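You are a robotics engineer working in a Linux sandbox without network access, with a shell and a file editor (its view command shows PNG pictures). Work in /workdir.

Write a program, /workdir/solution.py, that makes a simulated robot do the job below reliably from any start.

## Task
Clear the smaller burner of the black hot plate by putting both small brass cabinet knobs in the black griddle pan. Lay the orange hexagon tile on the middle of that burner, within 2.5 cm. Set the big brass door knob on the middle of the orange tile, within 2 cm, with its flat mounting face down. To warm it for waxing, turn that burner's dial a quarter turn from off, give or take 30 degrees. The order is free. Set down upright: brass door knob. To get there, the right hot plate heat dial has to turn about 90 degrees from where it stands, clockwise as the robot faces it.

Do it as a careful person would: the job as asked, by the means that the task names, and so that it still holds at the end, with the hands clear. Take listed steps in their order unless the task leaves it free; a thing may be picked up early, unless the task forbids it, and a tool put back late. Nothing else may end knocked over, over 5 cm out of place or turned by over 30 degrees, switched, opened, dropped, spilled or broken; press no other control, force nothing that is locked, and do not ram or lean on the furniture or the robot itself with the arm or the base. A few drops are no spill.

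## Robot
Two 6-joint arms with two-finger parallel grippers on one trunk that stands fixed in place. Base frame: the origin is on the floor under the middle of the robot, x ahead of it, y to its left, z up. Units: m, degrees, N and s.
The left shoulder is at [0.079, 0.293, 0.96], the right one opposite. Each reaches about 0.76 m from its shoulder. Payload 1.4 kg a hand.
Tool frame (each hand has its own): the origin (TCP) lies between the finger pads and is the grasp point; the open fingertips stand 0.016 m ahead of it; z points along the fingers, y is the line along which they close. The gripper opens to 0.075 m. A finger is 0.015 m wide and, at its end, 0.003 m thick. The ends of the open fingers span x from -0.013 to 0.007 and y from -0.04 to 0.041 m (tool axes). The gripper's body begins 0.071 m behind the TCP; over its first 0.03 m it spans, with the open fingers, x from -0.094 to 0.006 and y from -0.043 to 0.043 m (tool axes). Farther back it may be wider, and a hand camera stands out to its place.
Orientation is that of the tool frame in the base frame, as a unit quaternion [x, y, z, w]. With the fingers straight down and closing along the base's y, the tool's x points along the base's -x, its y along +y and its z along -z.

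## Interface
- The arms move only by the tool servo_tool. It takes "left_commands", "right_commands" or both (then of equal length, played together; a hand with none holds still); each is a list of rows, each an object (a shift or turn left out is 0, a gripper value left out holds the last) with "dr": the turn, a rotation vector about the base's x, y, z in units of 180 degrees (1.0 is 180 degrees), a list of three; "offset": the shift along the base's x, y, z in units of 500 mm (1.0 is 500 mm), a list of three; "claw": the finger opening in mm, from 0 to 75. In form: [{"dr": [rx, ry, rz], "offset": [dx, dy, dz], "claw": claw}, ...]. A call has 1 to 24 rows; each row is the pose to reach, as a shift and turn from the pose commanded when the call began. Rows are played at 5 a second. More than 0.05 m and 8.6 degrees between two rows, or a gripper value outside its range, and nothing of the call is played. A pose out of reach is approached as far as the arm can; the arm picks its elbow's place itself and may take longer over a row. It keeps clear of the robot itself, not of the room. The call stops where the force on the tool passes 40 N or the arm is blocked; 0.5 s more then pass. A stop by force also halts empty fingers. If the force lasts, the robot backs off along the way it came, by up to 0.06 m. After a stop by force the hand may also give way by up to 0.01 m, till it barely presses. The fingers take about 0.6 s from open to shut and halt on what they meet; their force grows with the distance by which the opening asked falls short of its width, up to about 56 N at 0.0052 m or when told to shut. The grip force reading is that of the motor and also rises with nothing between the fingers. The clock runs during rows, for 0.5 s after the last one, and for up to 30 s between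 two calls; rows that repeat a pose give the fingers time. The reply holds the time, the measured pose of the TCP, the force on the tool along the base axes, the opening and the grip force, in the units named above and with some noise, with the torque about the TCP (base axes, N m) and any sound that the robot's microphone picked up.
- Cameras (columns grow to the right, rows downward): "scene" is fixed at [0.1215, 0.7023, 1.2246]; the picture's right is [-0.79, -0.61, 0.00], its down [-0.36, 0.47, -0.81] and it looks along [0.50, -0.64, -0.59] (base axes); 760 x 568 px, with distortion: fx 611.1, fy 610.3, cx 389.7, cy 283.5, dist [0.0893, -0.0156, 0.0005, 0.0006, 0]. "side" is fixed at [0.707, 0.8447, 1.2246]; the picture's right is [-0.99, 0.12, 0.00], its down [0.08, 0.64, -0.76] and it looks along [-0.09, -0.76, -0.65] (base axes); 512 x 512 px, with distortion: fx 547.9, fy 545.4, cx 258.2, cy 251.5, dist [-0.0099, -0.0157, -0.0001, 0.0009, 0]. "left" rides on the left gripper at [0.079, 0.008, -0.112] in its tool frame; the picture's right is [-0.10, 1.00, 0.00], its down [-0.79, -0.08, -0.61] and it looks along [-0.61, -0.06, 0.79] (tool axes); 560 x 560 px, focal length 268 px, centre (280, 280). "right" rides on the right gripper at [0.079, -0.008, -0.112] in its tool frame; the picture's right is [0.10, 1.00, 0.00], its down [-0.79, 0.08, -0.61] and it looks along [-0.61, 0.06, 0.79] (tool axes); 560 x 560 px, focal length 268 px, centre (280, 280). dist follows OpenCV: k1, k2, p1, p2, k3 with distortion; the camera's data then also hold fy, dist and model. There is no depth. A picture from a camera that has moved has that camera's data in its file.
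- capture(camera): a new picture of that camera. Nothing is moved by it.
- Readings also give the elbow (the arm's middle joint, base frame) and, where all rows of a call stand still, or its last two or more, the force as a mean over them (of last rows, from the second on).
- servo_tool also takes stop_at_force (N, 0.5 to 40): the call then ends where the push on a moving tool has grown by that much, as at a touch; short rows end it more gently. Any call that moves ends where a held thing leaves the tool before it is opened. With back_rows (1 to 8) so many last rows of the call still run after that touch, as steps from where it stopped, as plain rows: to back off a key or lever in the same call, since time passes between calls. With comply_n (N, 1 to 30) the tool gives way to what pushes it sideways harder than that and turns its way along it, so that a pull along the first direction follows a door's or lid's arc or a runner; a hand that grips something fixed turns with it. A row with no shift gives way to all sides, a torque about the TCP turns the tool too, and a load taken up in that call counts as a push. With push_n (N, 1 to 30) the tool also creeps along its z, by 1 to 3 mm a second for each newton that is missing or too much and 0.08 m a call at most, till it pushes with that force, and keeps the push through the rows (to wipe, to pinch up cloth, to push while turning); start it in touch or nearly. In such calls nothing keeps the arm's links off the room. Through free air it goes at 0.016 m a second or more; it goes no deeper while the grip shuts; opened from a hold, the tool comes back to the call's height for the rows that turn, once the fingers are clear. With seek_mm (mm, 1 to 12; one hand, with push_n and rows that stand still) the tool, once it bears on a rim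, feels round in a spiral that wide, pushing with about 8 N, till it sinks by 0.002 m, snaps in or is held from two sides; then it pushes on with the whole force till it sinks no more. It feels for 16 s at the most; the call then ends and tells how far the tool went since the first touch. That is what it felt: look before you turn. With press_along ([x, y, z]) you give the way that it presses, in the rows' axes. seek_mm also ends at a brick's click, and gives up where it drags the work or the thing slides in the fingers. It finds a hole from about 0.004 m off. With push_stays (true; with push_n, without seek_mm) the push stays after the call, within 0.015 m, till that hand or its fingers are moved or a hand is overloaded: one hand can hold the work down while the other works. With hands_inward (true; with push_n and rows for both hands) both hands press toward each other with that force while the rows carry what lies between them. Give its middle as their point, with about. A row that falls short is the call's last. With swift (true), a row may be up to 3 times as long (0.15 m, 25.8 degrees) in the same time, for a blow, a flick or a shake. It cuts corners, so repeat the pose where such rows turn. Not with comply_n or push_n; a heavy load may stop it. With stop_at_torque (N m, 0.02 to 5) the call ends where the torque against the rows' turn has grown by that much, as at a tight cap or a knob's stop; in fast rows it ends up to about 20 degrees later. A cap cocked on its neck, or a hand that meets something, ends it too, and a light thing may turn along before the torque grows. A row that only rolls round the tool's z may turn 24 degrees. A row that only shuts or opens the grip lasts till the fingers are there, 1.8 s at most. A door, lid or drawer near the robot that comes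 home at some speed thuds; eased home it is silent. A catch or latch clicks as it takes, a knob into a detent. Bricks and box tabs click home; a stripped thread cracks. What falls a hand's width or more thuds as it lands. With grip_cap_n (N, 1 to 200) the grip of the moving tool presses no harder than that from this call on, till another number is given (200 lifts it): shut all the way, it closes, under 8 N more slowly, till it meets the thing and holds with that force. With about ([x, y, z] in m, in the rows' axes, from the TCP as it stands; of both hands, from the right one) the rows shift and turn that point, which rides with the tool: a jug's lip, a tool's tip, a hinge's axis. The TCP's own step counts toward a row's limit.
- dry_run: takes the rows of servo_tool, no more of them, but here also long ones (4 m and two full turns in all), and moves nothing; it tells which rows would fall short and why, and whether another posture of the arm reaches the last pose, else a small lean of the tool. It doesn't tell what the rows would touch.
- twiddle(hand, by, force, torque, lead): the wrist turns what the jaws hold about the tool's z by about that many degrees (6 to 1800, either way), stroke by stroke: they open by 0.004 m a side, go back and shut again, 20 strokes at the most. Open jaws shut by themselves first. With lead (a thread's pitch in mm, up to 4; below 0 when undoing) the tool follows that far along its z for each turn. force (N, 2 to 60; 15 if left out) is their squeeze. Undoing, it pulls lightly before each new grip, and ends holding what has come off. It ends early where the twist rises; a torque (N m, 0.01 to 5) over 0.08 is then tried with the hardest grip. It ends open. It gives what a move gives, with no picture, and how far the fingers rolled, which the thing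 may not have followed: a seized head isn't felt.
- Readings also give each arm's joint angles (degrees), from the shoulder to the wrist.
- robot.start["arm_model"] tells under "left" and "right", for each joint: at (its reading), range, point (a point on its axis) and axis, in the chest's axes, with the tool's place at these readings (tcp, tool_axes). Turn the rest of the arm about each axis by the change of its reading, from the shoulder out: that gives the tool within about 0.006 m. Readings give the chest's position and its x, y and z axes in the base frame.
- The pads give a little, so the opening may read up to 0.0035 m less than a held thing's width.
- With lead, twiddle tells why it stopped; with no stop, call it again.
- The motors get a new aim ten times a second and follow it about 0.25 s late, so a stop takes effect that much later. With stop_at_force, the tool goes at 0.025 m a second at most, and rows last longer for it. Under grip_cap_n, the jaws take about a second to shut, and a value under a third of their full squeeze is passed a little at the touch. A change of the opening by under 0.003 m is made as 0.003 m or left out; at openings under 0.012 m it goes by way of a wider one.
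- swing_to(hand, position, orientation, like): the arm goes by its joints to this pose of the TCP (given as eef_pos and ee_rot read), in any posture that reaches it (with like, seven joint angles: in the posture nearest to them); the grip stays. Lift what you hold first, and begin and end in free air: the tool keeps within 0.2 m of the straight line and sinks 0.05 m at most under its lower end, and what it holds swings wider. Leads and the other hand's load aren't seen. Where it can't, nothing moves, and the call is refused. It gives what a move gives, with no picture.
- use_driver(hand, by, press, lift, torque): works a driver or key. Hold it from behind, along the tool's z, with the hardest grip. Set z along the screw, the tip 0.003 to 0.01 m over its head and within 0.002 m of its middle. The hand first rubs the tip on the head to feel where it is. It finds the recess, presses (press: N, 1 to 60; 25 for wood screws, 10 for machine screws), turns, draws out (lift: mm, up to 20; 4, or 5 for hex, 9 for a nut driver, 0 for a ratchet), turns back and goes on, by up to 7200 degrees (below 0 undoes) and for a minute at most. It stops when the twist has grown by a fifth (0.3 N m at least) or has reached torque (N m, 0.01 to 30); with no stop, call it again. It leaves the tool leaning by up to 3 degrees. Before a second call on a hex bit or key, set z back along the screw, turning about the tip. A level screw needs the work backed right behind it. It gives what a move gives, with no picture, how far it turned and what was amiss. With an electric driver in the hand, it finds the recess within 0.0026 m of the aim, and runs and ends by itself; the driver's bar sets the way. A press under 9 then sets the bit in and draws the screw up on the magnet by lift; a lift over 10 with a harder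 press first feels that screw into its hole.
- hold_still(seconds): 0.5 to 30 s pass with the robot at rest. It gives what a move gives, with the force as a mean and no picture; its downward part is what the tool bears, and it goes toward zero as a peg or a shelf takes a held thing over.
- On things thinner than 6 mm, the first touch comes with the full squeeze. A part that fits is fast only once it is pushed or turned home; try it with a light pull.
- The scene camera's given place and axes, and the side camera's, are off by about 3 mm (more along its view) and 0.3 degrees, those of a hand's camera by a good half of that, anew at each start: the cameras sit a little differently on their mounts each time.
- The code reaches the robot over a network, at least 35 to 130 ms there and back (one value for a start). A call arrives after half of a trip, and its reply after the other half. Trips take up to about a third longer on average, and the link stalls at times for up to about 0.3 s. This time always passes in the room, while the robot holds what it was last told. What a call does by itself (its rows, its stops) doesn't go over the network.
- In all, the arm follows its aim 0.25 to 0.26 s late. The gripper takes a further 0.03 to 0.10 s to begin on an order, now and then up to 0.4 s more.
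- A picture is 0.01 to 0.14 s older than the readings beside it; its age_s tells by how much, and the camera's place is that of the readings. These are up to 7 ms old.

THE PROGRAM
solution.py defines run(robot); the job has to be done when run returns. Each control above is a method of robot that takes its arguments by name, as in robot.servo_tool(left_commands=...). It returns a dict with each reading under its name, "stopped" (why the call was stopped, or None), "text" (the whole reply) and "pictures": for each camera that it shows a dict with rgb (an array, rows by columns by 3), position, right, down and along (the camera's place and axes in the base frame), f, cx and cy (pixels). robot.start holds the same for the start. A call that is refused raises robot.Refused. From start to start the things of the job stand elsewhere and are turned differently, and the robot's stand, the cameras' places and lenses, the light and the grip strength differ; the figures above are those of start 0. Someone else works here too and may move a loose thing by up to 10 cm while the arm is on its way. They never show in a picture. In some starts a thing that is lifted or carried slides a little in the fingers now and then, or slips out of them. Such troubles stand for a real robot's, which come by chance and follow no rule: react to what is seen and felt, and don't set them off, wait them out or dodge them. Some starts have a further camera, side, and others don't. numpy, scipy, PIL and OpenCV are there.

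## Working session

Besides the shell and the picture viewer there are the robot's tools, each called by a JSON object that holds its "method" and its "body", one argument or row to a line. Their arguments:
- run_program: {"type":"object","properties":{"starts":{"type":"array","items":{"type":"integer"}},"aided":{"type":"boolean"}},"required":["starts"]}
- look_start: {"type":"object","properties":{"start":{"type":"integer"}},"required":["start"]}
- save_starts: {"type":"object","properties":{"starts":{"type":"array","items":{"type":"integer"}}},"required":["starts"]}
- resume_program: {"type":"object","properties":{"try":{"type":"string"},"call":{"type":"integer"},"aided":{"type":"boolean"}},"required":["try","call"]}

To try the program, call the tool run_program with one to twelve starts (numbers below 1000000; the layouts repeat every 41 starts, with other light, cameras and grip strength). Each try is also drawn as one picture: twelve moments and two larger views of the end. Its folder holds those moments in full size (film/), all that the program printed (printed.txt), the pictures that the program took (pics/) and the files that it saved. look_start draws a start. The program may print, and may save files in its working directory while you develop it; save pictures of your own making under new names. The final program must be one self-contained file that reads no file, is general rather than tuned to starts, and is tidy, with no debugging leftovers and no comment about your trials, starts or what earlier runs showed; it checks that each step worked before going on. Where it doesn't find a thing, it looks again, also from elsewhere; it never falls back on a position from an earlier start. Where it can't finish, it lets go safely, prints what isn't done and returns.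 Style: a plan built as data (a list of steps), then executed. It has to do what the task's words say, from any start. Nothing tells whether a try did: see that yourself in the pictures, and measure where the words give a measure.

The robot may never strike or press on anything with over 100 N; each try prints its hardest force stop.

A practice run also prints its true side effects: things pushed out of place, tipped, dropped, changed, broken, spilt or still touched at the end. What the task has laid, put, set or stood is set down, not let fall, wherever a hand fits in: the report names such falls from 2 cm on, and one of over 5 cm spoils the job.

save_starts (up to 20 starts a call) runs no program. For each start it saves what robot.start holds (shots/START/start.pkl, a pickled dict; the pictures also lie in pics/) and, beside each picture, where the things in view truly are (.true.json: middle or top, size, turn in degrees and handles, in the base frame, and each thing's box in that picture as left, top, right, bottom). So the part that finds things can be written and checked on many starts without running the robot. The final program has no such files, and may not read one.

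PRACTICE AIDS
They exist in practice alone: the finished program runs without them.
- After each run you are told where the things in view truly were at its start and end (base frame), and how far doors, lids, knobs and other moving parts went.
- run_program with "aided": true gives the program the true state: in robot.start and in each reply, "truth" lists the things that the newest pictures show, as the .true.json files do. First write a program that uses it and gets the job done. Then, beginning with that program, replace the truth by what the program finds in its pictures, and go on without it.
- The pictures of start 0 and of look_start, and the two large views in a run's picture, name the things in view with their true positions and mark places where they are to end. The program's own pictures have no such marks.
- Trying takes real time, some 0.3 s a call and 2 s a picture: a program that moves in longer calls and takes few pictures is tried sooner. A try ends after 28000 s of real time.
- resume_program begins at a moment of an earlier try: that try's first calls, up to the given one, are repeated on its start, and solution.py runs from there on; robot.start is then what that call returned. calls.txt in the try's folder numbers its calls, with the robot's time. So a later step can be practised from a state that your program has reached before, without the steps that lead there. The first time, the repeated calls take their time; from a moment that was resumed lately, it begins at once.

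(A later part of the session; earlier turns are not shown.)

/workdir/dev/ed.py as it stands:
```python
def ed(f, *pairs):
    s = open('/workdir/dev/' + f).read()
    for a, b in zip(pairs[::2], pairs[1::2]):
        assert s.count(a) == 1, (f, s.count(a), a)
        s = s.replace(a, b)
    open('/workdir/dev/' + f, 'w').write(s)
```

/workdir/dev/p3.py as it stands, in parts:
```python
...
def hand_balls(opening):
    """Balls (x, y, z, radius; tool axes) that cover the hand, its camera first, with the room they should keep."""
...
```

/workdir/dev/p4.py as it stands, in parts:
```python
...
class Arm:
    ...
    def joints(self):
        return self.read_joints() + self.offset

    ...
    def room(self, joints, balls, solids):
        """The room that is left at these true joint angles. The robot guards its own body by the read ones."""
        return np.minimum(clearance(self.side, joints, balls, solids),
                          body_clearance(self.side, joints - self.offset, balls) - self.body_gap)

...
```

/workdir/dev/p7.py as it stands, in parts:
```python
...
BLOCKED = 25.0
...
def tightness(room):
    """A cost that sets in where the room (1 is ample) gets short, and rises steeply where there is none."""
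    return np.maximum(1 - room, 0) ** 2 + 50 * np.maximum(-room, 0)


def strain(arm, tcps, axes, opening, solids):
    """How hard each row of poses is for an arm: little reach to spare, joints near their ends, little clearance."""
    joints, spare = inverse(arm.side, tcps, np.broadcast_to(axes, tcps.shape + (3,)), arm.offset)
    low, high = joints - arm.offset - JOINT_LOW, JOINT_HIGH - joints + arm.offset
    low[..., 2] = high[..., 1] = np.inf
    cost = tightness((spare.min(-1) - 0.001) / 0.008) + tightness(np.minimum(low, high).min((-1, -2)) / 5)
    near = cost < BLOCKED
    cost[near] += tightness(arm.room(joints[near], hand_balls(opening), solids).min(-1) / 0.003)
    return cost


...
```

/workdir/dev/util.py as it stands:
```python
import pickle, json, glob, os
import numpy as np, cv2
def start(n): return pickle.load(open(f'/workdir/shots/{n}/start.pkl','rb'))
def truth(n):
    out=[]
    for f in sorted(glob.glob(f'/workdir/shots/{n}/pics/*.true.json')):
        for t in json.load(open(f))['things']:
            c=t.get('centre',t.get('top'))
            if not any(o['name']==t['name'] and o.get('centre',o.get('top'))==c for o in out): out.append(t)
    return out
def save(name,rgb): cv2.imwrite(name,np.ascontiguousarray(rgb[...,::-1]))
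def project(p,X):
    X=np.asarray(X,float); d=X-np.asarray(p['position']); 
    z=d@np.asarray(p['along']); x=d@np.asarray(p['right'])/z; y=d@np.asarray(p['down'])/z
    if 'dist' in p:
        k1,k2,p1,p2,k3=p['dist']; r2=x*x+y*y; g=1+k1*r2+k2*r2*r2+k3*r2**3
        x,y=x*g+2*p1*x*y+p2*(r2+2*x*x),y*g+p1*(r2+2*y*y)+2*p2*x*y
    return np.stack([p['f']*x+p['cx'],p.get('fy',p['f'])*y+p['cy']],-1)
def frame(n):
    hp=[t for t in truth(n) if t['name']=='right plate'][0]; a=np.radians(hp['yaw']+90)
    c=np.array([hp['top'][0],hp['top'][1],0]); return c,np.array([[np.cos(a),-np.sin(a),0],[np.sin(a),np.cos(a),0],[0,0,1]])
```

```bash
cd /workdir/dev; cat p8.py p9.py
```

```text
# ---------------------------------------------------------------- keeping track and getting about

SURE = 0.5
LIGHT_SQUEEZE, PAD_GIVE = 6.5, 0.0035
WATCHED = {"left": [-0.06, 0.08, 0.06], "right": [-0.08, -0.12, 0.04]}


class Worker:
    """The two arms and what they know: they look, keep track of the things and get from place to place."""

    def __init__(self, robot):
        self.robot = robot
        self.arms = [Arm(robot, side) for side in SIDES]
        self.site = Site(robot, {arm.side: arm for arm in self.arms})
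        self.things = make_things()
        self.tile, self.door_knob, *self.knobs = self.things
        self.box = None
        self.working = None
        self.cargo = None

    def burner(self):
        return self.site.point(BURNER_TOP * Z)

    def obstacles(self, *ignored):
        loose = [thing.solid() for thing in self.things if thing.seen() and thing not in ignored]
        return [*self.site.solids().values(), *loose, *filter(None, [self.box])]

    def supports(self, thing):
        """What a thing may rest on."""
        solids = self.site.solids()
        tile = self.tile.solid() if self.tile.seen() and thing is not self.tile else None
        return [solids[name] for name in ("counter", "plate", "ring", "burner", "pan")] + list(filter(None, [self.box, tile]))

    def look(self, arm, afresh=False):
        """A picture from a hand's camera, which also corrects that arm's joint offsets."""
        view = self.site.view(arm.side)
        self.site.update(view, afresh)
        return view

    def fixed_views(self):
        return [self.site.view(camera) for camera in self.site.fixed]

    def survey(self):
        """Find the work place in the first pictures, then more exactly from a good lookout for each hand."""
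        site, start = self.site, self.robot.start
        fixed, hands = [site.view(camera, start) for camera in site.fixed], [site.view(side, start) for side in SIDES]
        if not site.survey(fixed, hands):
            for arm in self.arms:
                arm.swing(PARKED)
            fixed, hands = self.fixed_views(), [site.view(side) for side in SIDES]
            site.survey(fixed, hands)
        self.working = self.arms[0]
        for arm in self.arms[::-1]:
            try:
                self.travel(plan_lookout(arm, site.point(WATCHED[arm.side]), self.obstacles()))
            except Trouble:
                self.park(arm)
            hands.insert(0, site.view(arm.side))
        if not site.survey(fixed, hands):
            raise Trouble("the hot plate was not found")
        self.observe(hands[:2] + fixed)

    def confirm(self, thing, views):
        """Check a thing where it was last seen and follow it if it shows close by. A hidden one is taken to be there."""
        supports = self.supports(thing)
        middle = np.r_[thing.middle[:2], support(supports, thing.middle) + thing.rise(thing.axes)]
        for view in views:
            thing.screen(view, self.obstacles(thing))
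        views = [view for view in views if thing.overlap(view, middle, thing.axes)[2] > 0.4 * thing.area(view, middle)]
        if views:
            pose, _ = thing.fit_resting(views, middle, thing.axes)
            if thing.share(views, *pose) < SURE or support(supports, pose[0]) != support(supports, middle):
                return False
            self.note(thing, pose, views)
        return True

    def note(self, thing, pose, views):
        """Take a thing's pose as seen, and with the tile's that of the box, as long as it lies on that."""
        thing.middle, thing.axes = pose
        if thing is self.tile and abs(thing.base()[2] - self.site.pose("plate")[2] - BOX_HEIGHT) < 0.004:
            self.box = find_box(thing, views, self.box)

    def observe(self, views):
        """Confirm each thing where it was, or else search the pictures for it."""
        for thing in self.things:
            if thing.seen() and self.confirm(thing, views):
                thing.erase(views)
            else:
                thing.middle = None
        for thing in self.things:
            if not thing.seen():
                heights = [self.site.pose("plate")[2] + BOX_HEIGHT] if thing is self.tile else []
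                pose, share = find(thing, views, self.supports(thing), heights)
                if share > SURE:
                    self.note(thing, pose, views)
                    thing.erase(views)

    def look_around(self, afresh):
        """Look at all things, after a mishap afresh from a good lookout. While one is missing, look from elsewhere."""
        arm = self.working
        if arm:
            if afresh:
                self.travel(plan_lookout(arm, self.site.point(WATCHED[arm.side]), self.obstacles()))
            self.observe([self.look(arm, afresh)] + self.fixed_views())
        lookouts = [(arm, point, aside) for aside in (0, 45, -45) for arm in self.arms
                    for point in ([-0.05, 0.1, 0.06], [-0.05, -0.2, 0.0])]
        for arm, point, aside in lookouts:
            if all(thing.seen() for thing in self.things):
                return
            try:
                self.travel(plan_lookout(arm, self.site.point(point), self.obstacles(), aside))
            except Trouble:
                continue
            self.observe([self.look(arm)] + self.fixed_views())

    def travel(self, move):
        """Go to the first pose of a move, with the other arm out of the way."""
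        arm = move.arm
        if self.working not in (None, arm):
            self.park(self.working)
        self.working = arm
        balls = np.r_[hand_balls(arm.opening()), hand_balls(move.opening) if self.cargo is None else self.cargo]
        route = plan_route(arm, arm.solve(*move.pose(0)), balls, self.obstacles())
        arm.swing(*route, claw=move.opening if self.cargo is None else None)

    def park(self, arm):
        watched = self.site.point(grid([-0.16, -0.08, 0.0], [-0.28, -0.2, -0.1, 0.0, 0.1, 0.24], [0.06]))
        eyes = [self.robot.start["pictures"][camera]["position"] for camera in self.site.fixed]
        self.travel(plan_park(arm, watched, eyes, self.obstacles()))
        self.working = None

    def aim(self, thing, move):
        """Check with the hand's camera that a thing is still there, and shift the move by what the hand is off."""
        view = self.look(move.arm)
        for other in self.things:
            if other.seen() and other.colour == thing.colour and other.radius > thing.radius:
                other.erase([view])
        thing.screen(view, self.obstacles(thing))
        across = square_to(thing.middle - view.eye)
        (middle, axes), _ = thing.fit([view], lambda values: (thing.middle + values @ across, thing.axes), [0.001, 0.001])
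        resting, _ = thing.fit_resting([view], thing.middle, thing.axes)
        if (thing.share([view], middle, axes) < SURE or np.linalg.norm(middle - thing.middle) > 0.01
                or flat_distance(resting[0], thing.middle) > 0.025):
            raise Trouble(f"the {thing.name} is no longer where it was")
        move.shift = middle - thing.middle

    def pinch(self, thing, grasp, move):
        """Go to a round thing and close on it lightly and by small steps, so that the fingers don't knock it away."""
        arm = move.arm
        self.travel(move)
        self.aim(thing, move)
        arm.glide(*move.pose(1))
        self.aim(thing, move)
        arm.glide(*move.pose(2), step=0.005)
        for opening in np.arange(2 * thing.radius + 0.006, grasp.width[0] - 0.005, -0.004):
            if opening > 2 * thing.radius:
                arm.settle(*move.pose(2))
            arm.grip(opening, LIGHT_SQUEEZE)
            if arm.opening() > opening + 0.003:
                return
        raise Trouble(f"the fingers did not meet the {thing.name}")

    def drag(self, arm, thing, grasp):
        """Draw a thing that the fingertips barely reach a little nearer, and let go of it."""
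        move = plan_drag(arm, thing, grasp.opening, self.obstacles(thing))
        arm.glide(*move.pose(0), step=0.002, load=grasp.weight)
        arm.glide(*move.pose(1), step=0.002, load=0, learn=False)
        thing.middle = thing.middle + move.slide
        arm.grip(grasp.opening)
        arm.glide(*move.pose(2))
        arm.glide(*move.pose(3))

    def take(self, arm, thing, grasp, middle, axes):
        """Shut the fingers on a thing that is in this pose and lift it. Returns its pose in the tool's axes."""
        arm.grip(0, grasp.squeeze)
        if not grasp.width[0] < arm.opening() < grasp.width[1]:
            raise Trouble(f"the fingers did not get hold of the {thing.name}")
        tcp, tool = arm.pose()
        held = (middle - tcp) @ tool * [1, 0, 1], tool.T @ axes
        corners = held[0] + thing.pieces.reshape(-1, 3) @ held[1].T
        self.cargo, thing.middle = np.c_[corners, np.full(len(corners), 0.003)], None
        arm.glide(arm.goal()[0] + 0.025 * Z, step=0.004, load=grasp.weight)
        return held

    def check_hold(self, arm, thing, held, views):
        """Make sure that a thing is still held, and see how it now sits in the fingers."""
        if arm.opening() < 0.003:
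            raise Trouble(f"the {thing.name} has slipped out of the fingers")
        tcp, tool = arm.pose()

        def pose_of(values):
            swung = tool @ turn(1, values[2])
            return tcp + tool @ [values[0], 0, values[1]] + swung @ held[0], swung @ held[1]

        (middle, axes), _ = thing.fit(views, pose_of, [0.001, 0.001, 2.0])
        if thing.share(views, middle, axes) < SURE:
            return held
        return (middle - tcp) @ tool, tool.T @ axes

    def let_go(self):
        """Set down whatever the working hand holds, open it and draw it back."""
        arm, cargo, self.cargo = self.working, self.cargo, None
        if arm is None:
            return
        tcp, axes = arm.pose()
        if arm.opening() > 0.003:
            if cargo is not None:
                points = tcp + cargo[:, :3] @ axes.T
                gap = (points[:, 2] - support(self.obstacles(), points)).min()
                arm.glide(tcp - np.clip(gap, 0, 0.2) * Z, step=0.004, load=0, learn=False)
            arm.grip(min(arm.opening() + 0.02, 0.075))
        arm.load = 0
        tcp, axes = arm.goal()
        if cargo is not None or clearance(arm.side, arm.joints(), hand_balls(arm.opening()), self.obstacles()) < 0.03:
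            arm.glide(tcp - 0.04 * axes[:, 2] + 0.005 * Z, learn=False)
            arm.glide(arm.goal()[0] + 0.06 * Z)


# ---------------------------------------------------------------- the job

OVERHANG_SHARE = 0.68
PUSH_SINKS = (0.001, 0.004, -0.0015, 0.007)
QUARTER_TURN = 90


class Job(Worker):
    """The steps of the job, and the checks that tell whether they are done."""

    def __init__(self, robot):
        super().__init__(robot)
        self.nudges = 0
        self.vain_pushes = 0
        self.pushed_from = np.zeros(3)
        self.dial = 0.0

    def in_pan(self, knob):
        return knob.seen() and flat_distance(knob.middle, self.site.pose("pan")[:3]) < PAN_FLOOR_RADIUS

    def knobs_in_pan(self):
        return sum(map(self.in_pan, self.knobs))

    def tile_on_burner(self):
        return self.tile.seen() and flat_distance(self.tile.middle, self.burner()) < BURNER_RADIUS

    def tile_overhangs(self):
        return self.tile_on_burner() or self.tile.seen() and bool(self.scoops())

    def tile_centred(self):
        """The leeway grows toward the job's own when nudging does not help, or once the door knob stands on the tile."""
        leeway = np.interp(self.nudges + 5 * self.door_knob_on_tile(), [2, 6], [0.012, 0.025])
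        return self.tile.seen() and flat_distance(self.tile.middle, self.burner()) < leeway

    def door_knob_on_tile(self, leeway=TILE_CORNER):
        knob = self.door_knob
        return knob.seen() and self.tile.seen() and knob.axes[2, 2] > 0.9 and flat_distance(knob.middle, self.tile.middle) < leeway

    def dial_turned(self):
        return abs(self.dial - QUARTER_TURN) < 15

    def ledges(self):
        """For each edge of what the tile lies on: the way inward, how far the tile stands out and how far it may."""
        solids = [solid for solid in self.supports(self.tile) if len(solid.half) == 2]
        solid = min(solids, key=lambda solid: abs(solid.top - self.tile.base()[2]))
        for inward, half in zip(level(solid.heading + 90 * np.arange(4)), 2 * solid.half):
            extent = -(tile_corners(self.tile.axes) @ inward).min()
            yield inward, extent - half - (self.tile.middle - solid.centre) @ inward, OVERHANG_SHARE * extent

    def scoops(self):
        """The moves that could take the tile where it lies."""
        return possible(plan_scoop, [(arm, self.tile, inward, overhang, self.burner(), self.obstacles(self.tile))
                                     for inward, overhang, most in self.ledges() if overhang > most - 0.008 for arm in self.arms])

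    def free_spots(self, thing):
        """Places for a thing's middle where it could stand for a while."""
        solids, obstacles = self.site.solids(), self.obstacles(thing)
        spots = self.site.point(grid(np.arange(-0.225, 0.06, 0.02), np.arange(-0.165, 0.14, 0.02), [0]))
        spots[:, 2] = support(obstacles, spots)
        spots = spots[np.isin(spots[:, 2], [solids[name].top for name in ("counter", "plate", "burner")])]
        spots = spots[even(obstacles, spots, thing.radius + 0.003)]
        return spots[::len(spots) // 20 + 1] + thing.height / 2 * Z

    def carry(self, thing, grasp, goals):
        """Set a round thing down at one of the goals or where the other arm can take it on; if far off, just nearer."""
        take, put, place = plan_carry(self.arms, grasp, thing.middle, goals, self.free_spots(thing), self.obstacles(thing))
        arm = take.arm
        self.pinch(thing, grasp, take)
        by_its_edge = arm.opening() < 2 * thing.radius - PAD_GIVE
        if take.cost > (0.5 if by_its_edge else 4):
            return self.drag(arm, thing, grasp)
        held = self.take(arm, thing, grasp, thing.middle + take.shift, thing.axes)
        tool = put.axes[2]
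        self.travel(Move(arm, [place + 0.025 * Z - tool @ held[0]], [tool], grasp.opening))
        held = self.check_hold(arm, thing, held, [self.look(arm)])
        lowest = (thing.pieces @ (tool @ held[1]).T)[..., 2].min()
        down = place - (thing.height / 2 + lowest) * Z - tool @ held[0]
        arm.glide(down + 0.005 * Z, tool, step=0.005)
        arm.settle(down + 0.005 * Z, tool)
        arm.glide(down - 0.002 * Z, step=0.0015, load=0, learn=False)
        arm.grip(grasp.opening)
        self.cargo, thing.middle, thing.axes = None, place, np.eye(3)
        arm.glide(put.tcps[1] + down - put.tcps[2])
        arm.glide(put.tcps[0])

    def move_knob(self):
        waiting = [knob for knob in self.knobs if not self.in_pan(knob)]
        knob = min(needed(*waiting), key=lambda knob: self.site.local(knob.middle)[0])
        pan = self.site.pose("pan")[:3] + (PAN_FLOOR + knob.height / 2) * Z
        goals = [goal for goal in pan + np.r_[circle(0.035, count=8), circle(0.065, count=12)]
                 if all(flat_distance(goal, other.middle) > 0.05 for other in self.knobs if other.seen())]
        goals.sort(key=lambda goal: flat_distance(goal, knob.middle) + 2 * flat_distance(goal, pan))
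        self.carry(knob, KNOB_GRASP, goals)

    def push(self, move):
        """Slide the tile with a planned push; if the last one did not move it, at another height."""
        self.vain_pushes += flat_distance(self.tile.middle, self.pushed_from) < 0.006
        move.tcps[1:4, 2] -= PUSH_SINKS[self.vain_pushes % len(PUSH_SINKS)]
        arm = move.arm
        self.travel(move)
        self.aim(self.tile, move)
        arm.glide(*move.pose(1))
        arm.settle(*move.pose(1))
        arm.glide(*move.pose(2), step=0.004, learn=False)
        self.pushed_from = self.tile.middle
        arm.glide(*move.pose(3), step=0.003, learn=False)
        self.tile.middle = self.tile.middle + move.slide
        arm.glide(*move.pose(4), step=0.005, learn=False)
        arm.glide(*move.pose(5))

    def draw_tile(self):
        """The tile is too wide for the fingers, so slide it out over the handiest edge of what it lies on."""
        tile, = needed(self.tile)
        ledges = [(self.arms, tile, inward, most - overhang, most, self.burner(), self.obstacles(tile))
                  for inward, overhang, most in self.ledges() if 0.004 < most - overhang < 0.5]
        self.push(cheapest(possible(plan_draw, ledges), "slide the tile over an edge"))

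    def lay_tile(self):
        """Pinch the tile by its faces where it overhangs, and lay it on the burner."""
        tile, = needed(self.tile)
        scoop = cheapest(self.scoops(), "get under the tile")
        arm = scoop.arm
        self.travel(scoop)
        self.aim(tile, scoop)
        arm.glide(*scoop.pose(1))
        arm.settle(*scoop.pose(1))
        arm.glide(*scoop.pose(2), step=0.004)
        arm.settle(*scoop.pose(2), limit=0.01, tries=2)
        arm.glide(*scoop.pose(3), step=0.002, learn=False)
        middle, axes = tilted(tile, scoop.axes[3])
        held = self.take(arm, tile, TILE_GRASP, middle + scoop.shift, axes)
        self.travel(plan_lay(arm, scoop.axes[3], *held, self.burner(), self.obstacles()))
        held = self.check_hold(arm, tile, held, [self.look(arm)] + self.fixed_views())
        lay = plan_lay(arm, scoop.axes[3], *held, self.burner(), self.obstacles())
        self.travel(lay)
        arm.settle(*lay.pose(0))
        arm.glide(*lay.pose(1), step=0.004, learn=False)
        arm.glide(*lay.pose(2), step=0.004, claw=lay.opening, load=0, learn=False)
        self.cargo = None
        arm.glide(*lay.pose(3), step=0.004, learn=False)
        arm.glide(*lay.pose(4))

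    def centre_tile(self):
        """Nudge the tile toward the burner's middle with the shut fingers."""
        tile, = needed(self.tile)
        if self.door_knob_on_tile():
            return self.carry(self.door_knob, DOOR_KNOB_GRASP, self.free_spots(self.door_knob))
        self.nudges += 1
        miss = flat_distance(self.burner(), tile.middle)
        way, distance = level(heading_of(self.burner() - tile.middle)), min(miss - 0.003, 0.035)
        self.push(plan_nudge(self.arms, tile, way, distance, self.obstacles(tile)))

    def stand_door_knob(self):
        knob, tile = needed(self.door_knob, self.tile)
        self.carry(knob, DOOR_KNOB_GRASP, [tile.middle + (tile.height + knob.height) / 2 * Z])

    def dial_pose(self):
        return self.site.point(DIAL_FOOT), self.site.pose("plate")[3]

    def look_at_dial(self, arm):
        """Read the dial's angle with a hand's camera; an unclear picture leaves the reckoned angle."""
        view = self.look(arm)
        angle, clearness = read_dial(view, *self.dial_pose())
        if clearness > 0.45:
            self.dial += (angle - self.dial + 110) % 180 - 110

    def turn_dial(self):
        """Turn the dial by what it lacks, or by half of that where the wrist can't do more."""
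        (foot, heading), reckoned = self.dial_pose(), self.dial
        move, stroke = plan_turn(self.arms, foot, heading, QUARTER_TURN - self.dial, self.obstacles())
        arm = move.arm
        self.travel(move)
        self.look(arm)
        arm.glide(*move.pose(1))
        self.look_at_dial(arm)
        if abs(self.dial - reckoned) > 12:
            raise Trouble("the dial does not stand as reckoned")
        move.shift = self.dial_pose()[0] - foot
        arm.settle(*move.pose(1))
        arm.glide(*move.pose(2), step=0.004, learn=False)
        arm.grip(0, force=30)
        if not 0.004 < arm.opening() < DIAL_WIDTH + 0.006:
            raise Trouble("the fingers did not get hold of the dial")
        arm.follow(arm.solve(*move.pose(np.s_[3:-1])), learn=False)
        self.dial += stroke
        arm.grip(move.opening)
        arm.glide(*move.pose(-1), step=0.005, learn=False)
        self.look_at_dial(arm)
        arm.glide(arm.goal()[0] + 0.04 * Z)


def needed(*things):
    """Those of the things whose place is known; a step can't go on without them."""
    for thing in things:
        if not thing.seen():
            raise Trouble(f"the {thing.name} is nowhere to be seen")
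    return things


@dataclass(frozen=True)
class Step:
    aim: str
    done: callable
    action: callable
    tries: int


PLAN = [
    Step("one cabinet knob in the pan", lambda job: job.knobs_in_pan() > 0, Job.move_knob, 6),
    Step("both cabinet knobs in the pan", lambda job: job.knobs_in_pan() > 1, Job.move_knob, 6),
    Step("the tile drawn over an edge", Job.tile_overhangs, Job.draw_tile, 8),
    Step("the tile on the burner", Job.tile_on_burner, Job.lay_tile, 5),
    Step("the tile on the burner's middle", Job.tile_centred, Job.centre_tile, 7),
    Step("the door knob upright on the tile's middle", lambda job: job.door_knob_on_tile(0.013), Job.stand_door_knob, 7),
    Step("the dial a quarter turn from off", Job.dial_turned, Job.turn_dial, 6),
]


def attempt(action, job, *details):
    """Run an action; if it goes wrong, say so and leave the hand empty and clear."""
    try:
        action(job, *details)
        return True
    except Trouble as trouble:
        print(f"Trouble: {trouble}")
    try:
        job.let_go()
    except Trouble as trouble:
        print(f"Trouble while letting go: {trouble}")
    return False


def finish(job):
    if job.working:
        job.park(job.working)
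    job.observe(job.fixed_views())


def run(robot):
    """Work on the first step of the plan that is not done, look at the result, and so on till all are done."""
    job = Job(robot)
    tries_left = {step: step.tries for step in PLAN}
    if any(attempt(Job.survey, job) for _ in range(2)):
        went_well = True
        while True:
            attempt(Job.look_around, job, not went_well)
            if all(step.done(job) for step in PLAN):
                attempt(finish, job)
            step = next((step for step in PLAN if not step.done(job)), None)
            if step is None or not tries_left[step]:
                break
            tries_left[step] -= 1
            print(f"Next: {step.aim}")
            went_well = attempt(step.action, job)
    if job.working:
        attempt(finish, job)
    undone = [step.aim for step in PLAN if not step.done(job)]
    print("Not done: " + "; ".join(undone) if undone else "The job is done.")
```

```bash
cd /workdir/dev; cat wrap.py; cat sv.py; cat rp.py; cat sm.sh lg.sh mk.sh ed.py; ls; ls /workdir; ls /workdir/*/ | head -80
```

```text
# ---- dev logging
import time as _time
np.set_printoptions(precision=1, suppress=True, linewidth=220)
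_T = {}
_NAMES = {"tile": "hexagon floor tile", "door knob": "brass door knob", "first cabinet knob": "cabinet knob", "second cabinet knob": "cabinet knob"}
class _Proxy:
    def __init__(s, r): s._r = r; s.start = r.start; s.Refused = r.Refused; s.n = 0; s.eat(r.start)
    def eat(s, reply):
        seen = {}
        for t in reply.get('truth') or []: seen.setdefault(t['name'], []).append(t)
        for k, v in seen.items():
            if k in ('hexagon floor tile', 'brass door knob', 'cabinet knob', 'finish nail box', 'griddle pan', 'hot plate'):
                for t in v:
                    if not any(np.linalg.norm(np.subtract(t['centre'], o['centre'])) < .0025 for o in _T.get(k, [])):
                        print('      [%d] TRUE' % s.n, k, t['centre'], t.get('yaw'), t.get('tilt'))
            _T[k] = v if len(v) >= len(_T.get(k, [])) else v + [max(_T[k], key=lambda o: np.linalg.norm(np.subtract(o['centre'], v[0]['centre'])))]
    def capture(s, **k): r = s._r.capture(**k); s.n += 1; s.eat(r); return r
    def servo_tool(s, **k):
        r = s._r.servo_tool(**k); s.n += 1
        odd = [l for l in r['text'].splitlines() if not l.startswith(('clock', 'left_', 'right_', 'chest', 'left joints allow', 'right joints allow'))]
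        if odd:
            side = 'left' if 'left_commands' in k else 'right'
            print('      [%d] TEXT' % s.n, ' | '.join(odd)[:400], r[side + '_joint angles'], r[side + '_eef_pos'])
        return r
    def __getattr__(s, name):
        f = getattr(s._r, name)
        def g(**k):
            r = f(**k); s.n += 1; print('      [%d] %s' % (s.n, name), ' | '.join(l for l in r['text'].splitlines() if not l.startswith(('clock', 'left_', 'right_', 'chest')))[:400]); return r
        return g
def _err(job, thing, middle=None):
    middle = thing.middle if middle is None else middle
    if middle is None: return 'LOST'
    if _NAMES[thing.name] not in _T: return str(job.site.local(middle) * 1e3)
    c = _T['right plate'][0]; R = turn(2, c['yaw'] + 90); loc = [(np.array(t['centre']) - [*c['top'][:2], .44]) @ R for t in _T[_NAMES[thing.name]]]
    e = job.site.local(middle) - loc
    return 'e' + str(e[np.linalg.norm(e, axis=1).argmin()] * 1e3)
def _hook(cls, name, after):
    f = getattr(cls, name)
    def g(*a, **k):
        r = f(*a, **k); after(r, *a, **k); return r
    setattr(cls, name, g)
def _p(*a): print('   [%d]' % _P.n, *a)
def _desc(m):
    R = m.axes[-1]; return '%s c%.1f h%d p%d i%d' % (m.arm.side, m.cost, round(heading_of(R[:, 2])), round(-np.degrees(np.arcsin(R[2, 2]))), m.index)
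_hook(Worker, 'observe', lambda r, j, v: _p('observe', [x.camera for x in v], ' '.join(t.name[:4] + ' ' + _err(j, t) for t in j.things)))
_hook(Worker, 'aim', lambda r, j, t, m: _p('aim', t.name, _err(j, t), 'shift', m.shift * 1e3, 'off', m.arm.offset))
_hook(Worker, 'travel', lambda r, j, m: _p('travel', _desc(m), 'err', (m.arm.pose()[0] - m.tcps[0]) * 1e3))
_hook(Worker, 'take', lambda r, j, a, t, *x: _p('took', t.name, r[0] * 1e3, 'w', a.opening(), 'err', (a.pose()[0] - a.goal()[0]) * 1e3))
def _held(r, j, a, t, h, v):
    tcp, tool = a.pose(); _p('held', h[0] * 1e3, '->', r[0] * 1e3, 'turn', spin_between(h[1], r[1]), 'before', _err(j, t, tcp + tool @ h[0]), 'after', _err(j, t, tcp + tool @ r[0]), 'w', a.opening())
_hook(Worker, 'check_hold', _held)
_hook(Worker, 'drag', lambda r, j, a, t, g: _p('dragged', t.name, _err(j, t)))
_hook(Arm, 'settle', lambda r, a, *x, **k: _p('settle', r * 1e3, 'sag', a.sag))
_hook(Arm, 'grip', lambda r, a, *x, **k: _p('grip', np.array(x) * [1e3, 1][:len(x)], a.opening(), 'err', (a.pose()[0] - a.goal()[0]) * 1e3, 'F', a.reading('contact_force')))
_hook(Site, 'survey', lambda r, s, *x: _p('survey', r, s.values[[0, 1, 2]] * 1e3, s.values[3].round(1), 'pan', s.local(s.pose('pan')[:3])[:2] * 1e3, 'corner', s.local(s.pose('counter')[:3])[:2] * 1e3, s.values[21:27], s.values[27:33]))
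import pickle as _pk
_U = []
def _upd(r, s, v, afresh=False):
    if r < .3 or afresh: _p('update %.2f' % r, afresh, s.arms[v.camera].offset)
    a = s.arms[v.camera]; k = SLOTS[v.camera]
    _U.append(dict(n=_P.n, side=v.camera, r=r, q=v.joints, off=a.offset.copy(), cov=s.spread[np.ix_(k, k)], sense=a.sense.copy(), load=a.load, values=s.values.copy(), replies={x: {k: w for k, w in b.reply.items() if k not in ('pictures', 'truth', 'arm_model')} for x, b in s.arms.items()})); _pk.dump(_U, open('upd.pkl', 'wb'))
    im = cv2.resize((255 * (v.rgb / 255.) ** .6 * (.6 + .4 * v.free[..., None])).astype(np.uint8), None, fx=1.5, fy=1.5, interpolation=cv2.INTER_CUBIC)
    P = s.tracer([v])(v, s.values[None])[0, :, :2]
    for u in P[v.sample(v.free, P) > 0]: cv2.circle(im, tuple(((u + .5) * 1.5).astype(int)), 1, (0, 255, 0), -1)
    cv2.imwrite('v%03d.jpg' % _P.n, im[::-1, ::-1, ::-1])
_hook(Site, 'update', _upd)
_rd = read_dial
def read_dial(*a):
    r = _rd(*a); t = _T.get('right hot plate heat dial'); _p('dial', np.array(r) * [1, 100], t and round(210 - t[0]['now'], 1)); return r
_run = run
def run(robot):
    global _P
    _P = _Proxy(robot); t0 = _time.process_time(); _run(_P); print('cpu', round(_time.process_time() - t0))
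_run1 = run
def run(robot):
    _run1(robot); print(' ' * 2500)
from rp import *
def survey_views(run):
    run=os.path.basename(glob.glob('/workdir/runs/'+run+'*')[0]); U=pickle.load(open(f'/workdir/runs/{run}/upd.pkl','rb'))
    names=[os.path.basename(f)[:-5] for f in sorted(glob.glob(f'/workdir/runs/{run}/pics/*.json')) if 'true' not in f]
    base=dict(U[0]['replies']['left'],pictures={c:pic(run,'000_'+c) for c in('scene','side','left','right') if '000_'+c in names})
    def reply(side,p):
        A=Rotation.from_matrix(np.transpose([p['right'],p['down'],p['along']])).as_matrix(); s=SIDES[side]
        M=MOUNT[side]; R=A@M[1].T; t=p['position']-R@M[0]; q=inverse(side,t,R,np.zeros(6))[0]; m=-s
        return {side+'_eef_pos':t,side+'_ee_rot':Rotation.from_matrix(R).as_quat(),side+'_joint angles':[m*q[0],q[1],0,q[2]+WRIST_KINK,q[3],90+m*q[4],m*q[5]],side+'_gripper_width':.075}
    for s in SIDES: base.update(reply(s,base['pictures'][s]))
    class R: start=base
    job=Job(R); site=job.site
    fixed,hands=[site.view(c,base) for c in site.fixed],[site.view(s,base) for s in SIDES]
    for s in ('right','left'):
        p=pic(run,[n for n in names if n.endswith(s)][1]); site.arms[s].reply=dict(base,**reply(s,p)); hands.insert(0,site.view(s,{'pictures':{s:p}}))
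        site.arms[s].reply=dict(U[0]['replies'][s])
    return job,fixed,hands
MOUNT={}
for s in SIDES:
    b=start(0); p=b['pictures'][s]; R0=Rotation.from_quat(b[s+'_ee_rot']).as_matrix()
    MOUNT[s]=((np.array(p['position'])-b[s+'_eef_pos'])@R0, R0.T@Rotation.from_matrix(np.transpose([p['right'],p['down'],p['along']])).as_matrix())
if __name__=='__main__':
    ims=[]
    for run in sys.argv[1:]:
        job,fixed,hands=survey_views(run); S=job.site
        al=S.align
        def align(v,l,*a):
            r=al(v,l,*a); print('  ',[x.camera for x in v],'%.2f'%r,S.values[:3]*1e3,S.values[21:33]); return r
        S.align=align
        print(run,S.survey(fixed,hands),S.values[:3]*1e3,S.values[21:33])
        ims+=[show(S,v) for v in hands]
    mont(ims,4,480)
from ld import *
import json
def pic(run,name):
    p=json.load(open(f'/workdir/runs/{run}/pics/{name}.json')); p['rgb']=cv2.imread(f'/workdir/runs/{run}/pics/{name}.png')[...,::-1]; return p
def hand_reply(base,side,p):
    """a reply with the arm where that picture was taken"""
    r=dict(base); p0=base['pictures'][side]; R0=Rotation.from_quat(base[side+'_ee_rot']).as_matrix(); t0=np.array(base[side+'_eef_pos'])
    A=lambda p: Rotation.from_matrix(np.transpose([p['right'],p['down'],p['along']])).as_matrix()
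    R=A(p)@A(p0).T@R0; t=p['position']-R@R0.T@(p0['position']-t0); q=inverse(side,t,R,np.zeros(6))[0]; m=-SIDES[side]
    r[side+'_eef_pos']=t; r[side+'_ee_rot']=Rotation.from_matrix(R).as_quat(); r[side+'_joint angles']=[m*q[0],q[1],0,q[2]+WRIST_KINK,q[3],90+m*q[4],m*q[5]]
    r['pictures']={side:p}; return r
import pickle,re
def replay(run,want=None):
    """yields (record, job, view) for each hand update of a run"""
    run=os.path.basename(glob.glob('/workdir/runs/'+run+'*')[0]); U=pickle.load(open(f'/workdir/runs/{run}/upd.pkl','rb'))
    P={s:[(os.path.basename(f)[:-5],json.load(open(f))) for f in sorted(glob.glob(f'/workdir/runs/{run}/pics/*_{s}.json')) if 'true' not in f] for s in SIDES}
    class R: start=dict(U[0]['replies']['left'],pictures={c:pic(run,'000_'+c) for c in('scene','side','left','right') if os.path.exists(f'/workdir/runs/{run}/pics/000_{c}.png')})
    job=Job(R); at={s:0 for s in SIDES}
    for u in U:
        s=u['side']; rep=u['replies'][s]; cam=np.array(rep[s+'_eef_pos'])+Rotation.from_quat(rep[s+'_ee_rot']).apply([.079,.008*SIDES[s],-.112])
        k=next((i for i in range(at[s]+1,len(P[s])) if np.linalg.norm(P[s][i][1]['position']-cam)<.004),None)
        if k is None: continue
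        at[s]=k
        if want and not want(u): continue
        for a in job.arms: a.reply=u['replies'][a.side]
        job.site.adopt(u['values'],FIRST_SPREAD.copy(),[]); yield u,job,job.site.view(s,{'pictures':{s:pic(run,P[s][k][0])}})
def logged(run,word):
    return {int(m[1]):m[2] for m in re.finditer(r'\[(\d+)\] '+word+' (.*)',open(glob.glob('/workdir/runs/'+run+'*')[0]+'/printed.txt').read())}
#!/bin/bash
# sm.sh run-prefix : one line of steps for each start
for d in /workdir/runs/$1_*; do echo "$(basename $d): $(grep -E '^(Next|Trouble|Not done|The job|Traceback|[A-Za-z]*Error)|dragged' $d/printed.txt | sed -E 's/Next: one.*/K1/; s/Next: both.*/K2/; s/Next: the tile drawn.*/draw/; s/Next: the tile on the burner$/lay/; s/Next: the tile on the burner.s.*/nudge/; s/Next: the door.*/door/; s/Next: the dial.*/dial/; s/.*dragged.*/(drag)/; s/Trouble: (.{0,70}).*/{\1}/; s/The job is done./DONE/' | tr '\n' ' ' | cut -c1-700)"; done
#!/bin/bash
# lg.sh run [from-regex] [to-regex]
grep -v '^\s*$' /workdir/runs/$1/printed.txt | cut -c1-190 | sed -n "/${2:-.}/,/${3:-^cpu}/p"
#!/bin/bash
cd /workdir/dev; cat p[1-9].py > ../solution.py; [ "$1" = clean ] || cat wrap.py >> ../solution.py; python -m pyflakes ../solution.py 2>/dev/null; python -c "import ast;ast.parse(open('/workdir/solution.py').read())"; wc -l ../solution.py
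def ed(f, *pairs):
    s = open('/workdir/dev/' + f).read()
    for a, b in zip(pairs[::2], pairs[1::2]):
        assert s.count(a) == 1, (f, s.count(a), a)
        s = s.replace(a, b)
    open('/workdir/dev/' + f, 'w').write(s)
an2.py
an3.py
an4.py
b1.py
b2.py
b3.py
b4.py
b5.py
b6.py
b7.py
ba.py
c1.png
c1.py
c2.png
c2.py
c3.png
c4.png
cal10.pkl
cal2.pkl
crops.py
d1.py
dim.pkl
e.py
e1.py
e2.py
e3.py
e4.py
e5.py
e6.py
e7.py
ed.py
ef.py
eh.py
kin0.py
ld.py
lg.sh
lib0.py
m0.png
m1.png
m10.pkl
m13.pkl
m2.png
mk.sh
mont.py
o1.txt
o2.txt
ov.py
p1.py
p2.py
p3.py
p4.py
p5.py
p6.py
p7.py
p8.py
p9.py
probe.pkl
probe2.pkl
reach.py
rp.py
sm.sh
sv.py
sweep.py
t1.py
t10.py
t11.py
t12.py
t13.py
t14.py
t15.py
t2.py
t20.py
t21.py
t22.py
t23.py
t24.py
t25.py
t3.py
t30.py
t4.py
t5.py
t6.py
t7.py
t8.py
t9.py
top.py
tw.py
util.py
vv.py
wrap.py
zoom.py
zz.py
dev
pics
runs
shots
solution.py
start0
/workdir/dev/:
an2.py
an3.py
an4.py
b1.py
b2.py
b3.py
b4.py
b5.py
b6.py
b7.py
ba.py
c1.png
c1.py
c2.png
c2.py
c3.png
c4.png
cal10.pkl
cal2.pkl
crops.py
d1.py
dim.pkl
e.py
e1.py
e2.py
e3.py
e4.py
e5.py
e6.py
e7.py
ed.py
ef.py
eh.py
kin0.py
ld.py
lg.sh
lib0.py
m0.png
m1.png
m10.pkl
m13.pkl
m2.png
mk.sh
mont.py
o1.txt
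o2.txt
ov.py
p1.py
p2.py
p3.py
p4.py
p5.py
p6.py
p7.py
p8.py
p9.py
probe.pkl
probe2.pkl
reach.py
rp.py
sm.sh
sv.py
sweep.py
t1.py
t10.py
t11.py
t12.py
t13.py
t14.py
t15.py
t2.py
t20.py
t21.py
t22.py
t23.py
t24.py
t25.py
t3.py
t30.py
```

```bash
cd /workdir/dev; cat ld.py; ls /workdir/runs | tr '\n' ' '; df -h /workdir | tail -1; ./sm.sh 035
```

```text
import glob,os
exec(''.join(open(f'/workdir/dev/p{k}.py').read() for k in range(1,10) if os.path.exists(f'/workdir/dev/p{k}.py')))
from util import start,truth,frame,save
import time,sys
np.set_printoptions(precision=1,suppress=True,linewidth=220)
class Fake:
    def __init__(s,n,side=True):
        s.start=start(n)
        if not side: s.start['pictures'].pop('side',0)
    def capture(s,camera): return s.start
def show(site,v,k=1.0,extra=None):
    im=cv2.resize((255*(v.rgb/255.)**.6*(.6+.4*v.free[...,None])).astype(np.uint8),None,fx=k,fy=k,interpolation=cv2.INTER_CUBIC)
    P=site.tracer([v])(v,site.values[None])[0,:,:2]
    for u in P[v.sample(v.free,P)>0]: cv2.circle(im,tuple(((u+.5)*k).astype(int)),1,(0,255,0),-1)
    if extra is not None:
        for u in v.pixels(extra): cv2.circle(im,tuple(((u+.5)*k).astype(int)),1,(255,0,255),-1)
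    return im[::-1,::-1] if v.camera in SIDES else im
def mont(ims,cols,h=400,name='c1.png'):
    ims=[cv2.resize(i,(int(i.shape[1]*h/i.shape[0]),h),interpolation=cv2.INTER_AREA) for i in ims]
    rows=[np.hstack(ims[i:i+cols]) for i in range(0,len(ims),cols)]; W=max(r.shape[1] for r in rows)
    save(name,np.vstack([np.pad(r,((0,0),(0,W-r.shape[1]),(0,0))) for r in rows]))
004_start0 005_start10 005_start2 006_start10 007_start10 008_start10 009_start10 010_start10 011_start10 012_start10 013_start10 014_start10 015_start0 015_start10 016_start0 017_start0 017_start12 017_start28 017_start3 018_start28 019_start12 020_start12 020_start28 020_start3 021_start10 021_start13 022_start12 022_start3 022_start6 023_start3 024_start3 025_start1 025_start20 025_start3 025_start36 026_start1 026_start18 026_start20 026_start9 027_start1 028_start20 029_start20 030_start20 031_start20 032_start1 032_start20 032_start21 033_start1 033_start20 033_start21 034_start20 035_start101 035_start103 035_start105 035_start106 035_start107 035_start116 035_start117 035_start120 035_start122 035_start83 035_start90 035_start97 /dev/vda        252G  3.5G   78G   5% /
035_start101: K1 K2 {the left arm was stopped: stopped in row 2 (left hand): the force on t} K2 draw draw draw lay door dial DONE 
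035_start103: K1 K2 {the left arm fell short} {the left arm fell short} K2 draw lay door dial DONE 
035_start105: K1 K1 {the left arm was stopped: stopped in row 6 (left hand): the held thing} K1 {the left arm was stopped: stopped in row 15 (left hand): the held thin} K2 K2 draw lay {the tile is no longer where it was} lay door dial DONE 
035_start106: K1 
035_start107: K1 {the left arm was stopped: stopped in row 4 (left hand): the held thing} K1 K2 draw lay door door dial DONE 
035_start116: K1 
035_start117: K1 {the first cabinet knob is no longer where it was} K1 {the first cabinet knob is no longer where it was} K1 K1 K2 (drag) K2 draw draw lay door dial DONE 
035_start120: K1 {the second cabinet knob is no longer where it was} K1 K2 draw draw lay door dial dial {the dial does not stand as reckoned} dial DONE 
035_start122: K1 K2 draw lay door dial DONE 
035_start83: K1 K2 draw {the tile is no longer where it was} draw {the tile is no longer where it was} draw lay door (drag) door (drag) door (drag) door (drag) door dial dial DONE 
035_start90: K1 K2 draw lay door dial DONE 
035_start97: K1 K2 draw lay {the tile is no longer where it was} lay {the tile is no longer where it was} lay {the tile is no longer where it was} draw draw draw draw lay {the tile is no longer where it was} lay {the tile is no longer where it was} Not done: the tile on the burner; the tile on the burner's middle; the door knob upright on the tile's middle; the dial a quarter turn from off 
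```

```bash
cd /workdir/dev; cat t11.py; ls /workdir/runs/035_start97 /workdir/runs/035_start97/pics | head -60; ls /workdir/shots | tr '\n' ' '
```

```text
from ld import *
np.set_printoptions(precision=3,suppress=True,linewidth=220)
def desc(m,k=-1):
    R=m.axes[k]; return '%s c%.1f h%d p%d'%(m.arm.side[0].upper(),m.cost,round(heading_of(R[:,2])),round(-np.degrees(np.arcsin(R[2,2]))))
def tr(f):
    try: return f()
    except Trouble as e: return 'XXXX'
rng=np.random.default_rng(int(sys.argv[2]) if len(sys.argv)>2 else 0)
for n in eval(sys.argv[1]):
    r=Fake(n); j=Job(r); A=j.arms; S=j.site; c,R=frame(n); h=heading_of(R[:,0]); t0=time.time()
    if len(sys.argv)>2:
        c=c+rng.normal(size=3)*.002
        for a in A: a.offset=rng.normal(size=6)*[1,.9,.9,1.8,1.8,2.5]
    S.values[:9]=[*c[:2],.44+c[2],h,*(c+R@[-.02,.24,0])[:2],*(c+R@[-.2396,-.415,0])[:2],h]
    j.box=Solid(S.point([-.14,-.235,0]),BOX_HALF,.49+c[2],h); tile,door,k1,k2=j.things; T=truth(n)
    for t in (tile,door,k1,k2): t.axes=np.eye(3)
    tile.middle=S.point([-.14,-.235,.0535]); tile.axes=turn(2,h+30); door.middle=np.array([t['centre'] for t in T if 'door' in t['name']][0])
    k1.middle=S.point([-.05,.015,.0875]); k2.middle=S.point([.01,.035,.0875]); out=[]
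    def carry(th,g,goals):
        a,b,p=plan_carry(A,g,th.middle,goals,j.free_spots(th),j.obstacles(th)); th.middle=p; out.append(desc(a)+'>c%.1f'%b.cost)
    def push(m): tile.middle=tile.middle+m.slide; out.append('push %d w%d '%(m.opening*1e3,heading_of(m.slide)-h)+desc(m))
    def lay():
        m=cheapest(j.scoops(),''); a=m.arm; a.pose=lambda:m.pose(-1)
        l=plan_lay(a,m.axes[-1],np.array([0,0,.04]),turn(0,90),j.burner(),j.obstacles(tile)); s=l.index//130*5; out.append('scoop '+desc(m)+' lay '+desc(l)+' s%d'%s)
        tile.middle=j.burner()+.0035*Z-s/1e3*level(bearing(a,j.burner()))
    def dl(_):
        m,s=plan_turn(A,S.point(DIAL_FOOT),h,90-j.dial,j.obstacles()); j.dial+=s; out.append('dial '+desc(m,2)+' %d'%s)
    j.carry,j.push=carry,push
    for _ in range(14):
        st=next((s for s in PLAN if not s.done(j)),None)
        if st is None: break
        try: {Job.lay_tile:lambda _:lay(),Job.turn_dial:dl}.get(st.action,st.action)(j)
        except Trouble as e: out.append('XXXX '+str(e)); break
    print(n,c[:2],'|'.join(out),'%.0fs'%(time.time()-t0),flush=True)
/workdir/runs/035_start97:
calls.txt
film
film.png
pics
printed.txt
solution.py
upd.pkl
v007.jpg
v011.jpg
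v013.jpg
v023.jpg
v030.jpg
v034.jpg
v036.jpg
v046.jpg
v052.jpg
v057.jpg
v064.jpg
v069.jpg
v072.jpg
v076.jpg
v079.jpg
v083.jpg
v086.jpg
v090.jpg
v097.jpg
v101.jpg
v107.jpg
v111.jpg
v117.jpg
v121.jpg
v127.jpg
v132.jpg
v135.jpg
v139.jpg
v142.jpg

/workdir/runs/035_start97/pics:
000_left.json
000_left.png
000_right.json
000_right.png
000_scene.json
000_scene.png
000_side.json
000_side.png
004_right.json
004_right.png
008_left.json
008_left.png
009_left.json
009_left.png
011_scene.json
011_scene.png
012_side.json
012_side.png
015_left.json
015_left.png
017_left.json
0 1 10 11 12 13 14 15 16 17 18 19 2 20 21 22 23 24 25 26 27 28 29 3 30 31 32 33 34 35 36 37 38 39 4 40 41 42 43 44 45 46 47 48 49 5 50 51 52 53 54 55 56 57 58 59 6 7 8 9 
```

```bash
cd /workdir/dev; cat > e.py <<'E'
from ed import ed
ed('p7.py','''    near = cost < BLOCKED
    cost[near] += tightness(arm.room(joints[near], hand_balls(opening), solids).min(-1) / 0.003)
''','''    near = np.argwhere(cost < BLOCKED)
    for batch in np.array_split(near, len(near) // 200 + 1):
        rows = tuple(batch.T)
        cost[rows] += tightness(arm.room(joints[rows], hand_balls(opening), solids).min(-1) / 0.003)
''')
E
python e.py; export OMP_NUM_THREADS=1; /usr/bin/time -v python t11.py "[34]" 2>&1 | grep -E "Maximum res|^34"
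python - <<'E'
import pickle,glob,numpy as np
np.set_printoptions(precision=1,suppress=True,linewidth=220)
for d in sorted(glob.glob('/workdir/runs/035_*')):
    U=pickle.load(open(d+'/upd.pkl','rb'))
    print(d[-8:],' '.join('%s%d'%(u['side'][0],100*u['r']) for u in U))
    print('      ',U[0]['values'][21:33],U[-1]['values'][21:33])
E
```

```text
start101 l52 l55 l40 l21 l54 l43 l24 l53 l49 l22 l16 l26 r44 r36 r48 r38 r48 r43 r60 r48 r47 r23 r6 r18 r47 l28 l28 l33 l23
       [ 0.6  1.4 -1.4  0.  -0.3  0.9 -0.9 -0.2  1.7 -3.8 -1.   2.1] [ 0.6  1.6 -1.8  0.7 -0.2  0.8 -0.8 -0.1  1.6 -3.4 -1.2  2.2]
start103 l63 l62 l38 l27 l60 l63 l17 l63 l22 l31 l37 r59 r49 r60 r60 r41 r40 r41 r51 r54 r37 r32 r34 r36
       [ 0.7  1.7 -1.7  3.7 -0.6 -0.2 -0.3  0.5 -0.1  1.   0.2 -1.8] [ 0.5  1.6 -1.6  3.9 -0.6 -0.3 -0.2  0.4  0.2  1.1 -0.1 -1.9]
start105 l68 r75 r39 r45 r42 l52 l60 l69 l55 l56 l69 r22 r26 r41 r34 l55 l60 l36 l64 r60 r41 r22 r58 r27 r44 r66 r53 r54 r43 r61 r36 r27 r38 r41
       [ 0.8  0.1  0.5 -2.7  1.4  0.6 -0.5  1.1 -0.9 -1.3  1.2 -2.4] [ 0.8  0.3 -0.2 -1.9  1.8  0.8 -0.2  0.9 -0.6 -0.6  1.1 -1.7]
start106 l43
       [ 0.1  2.1 -1.9  4.7  0.1 -2.7 -0.3  0.7  0.8  0.5  1.7  0.2] [ 0.1  2.1 -1.9  4.7  0.1 -2.7 -0.3  0.7  0.8  0.5  1.7  0.2]
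start107 l56 l62 l37 l59 l64 l38 l41 l58 l72 l48 l21 l56 r50 r41 l23 l60 l67 r32 r28 r28 r40 l46 l42 l66 l71 l33 l27 l26 l21
       [-0.2 -0.   0.7 -1.5 -1.5  0.5 -0.8  1.9 -1.9  1.8 -0.2  1.1] [-0.3  0.1  1.  -1.5 -1.7  0.6 -0.8  1.9 -2.4  2.3 -0.4  1.1]
start116 l63
       [-1.   1.1 -0.6  0.7 -3.4  0.2 -0.2 -0.6  1.8 -2.7  0.8 -4.2] [-1.   1.1 -0.6  0.7 -3.4  0.2 -0.2 -0.6  1.8 -2.7  0.8 -4.2]
start117 l67 l69 l40 l66 r26 r62 r51 r34 r61 r37 l51 l48 l41 l62 l75 l38 l53 l52 l27 l46 l34 r64 r45 r61 r51 r60 r40 r47 r50 r56 r25 r55 r43 r34 r47 r42
       [ 0.7  0.6 -0.4  0.6 -0.3  0.1 -0.4 -1.2  2.4 -3.6 -0.2  4. ] [ 0.9  0.9 -1.5  1.8  0.1  0.2  0.2 -0.9  1.9 -3.1  0.1  4.5]
start120 l47 l58 l39 l63 l73 l65 l39 l58 l72 l59 l15 l54 r44 r42 r48 r39 r59 r34 r39 r31 r39 r17 r53 l26 l23 l26 l24 l32 l32 l59 l28 l28 l33 l25
       [ 1.6  1.9 -2.1  2.3  0.5  1.1 -0.  -1.2  2.7 -4.7 -1.9 -1.7] [ 2.1  1.8 -2.2  2.6  0.9  1.6  0.2 -1.4  3.2 -4.9 -1.6 -1.9]
start122 l65 l59 l36 l53 l63 l68 l40 l33 l37 r58 r42 r63 r58 r46 r45 r46 r62 r62 r45 r34 r44 r24
       [ 0.1 -0.6  0.7 -4.  -0.8  1.3 -0.3 -0.1 -0.  -2.4  1.6 -0.1] [-0.  -0.5  0.9 -4.2 -0.6  1.4  0.  -0.1  0.2 -2.3  1.5  0.2]
_start83 l56 l54 l49 l42 l64 l67 l55 l57 l67 r73 r50 r78 r55 r71 r63 l53 l40 l46 l80 l56 l82 l82 l52 l83 l82 l43 l78 l81 l58 l79 l69 l62 l73 l84 l25 l21 l22 l38 l24 l21 l24 l37
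       [ 0.1 -0.1 -1.3  1.4  0.3  0.4  1.  -2.2  0.4  0.6  0.1  2.8] [-0.1 -0.3 -0.4  0.7  0.   0.4  0.2 -3.5  5.5 -2.8  0.2  1.9]
_start90 l62 r55 r35 r31 r61 r66 r54 r18 r56 r40 r44 r30 r34 r58 r64 r45 r56 r69 r30 r30 r25 r36
       [-0.5  0.2  0.6  0.6 -1.5  0.8 -1.1  2.4 -3.4  4.8 -2.2  0.4] [-0.9  0.   1.2  0.2 -1.4  0.7 -1.8  1.9 -2.   4.4 -2.4  0.4]
_start97 l62 l62 l37 l53 l59 l75 l52 l30 l62 r28 r27 r22 r59 r23 r66 r24 r63 r62 r52 r65 r54 r67 r56 r68 r56 r23 r65 r28 r64
       [ 0.1  0.5 -0.8  1.  -0.3  3.1 -1.2  1.9 -1.7  2.7 -0.1 -5. ] [-0.4  0.5 -0.3  0.8 -0.2  3.  -0.5  1.3 -1.7  4.4  0.5 -4.6]
```

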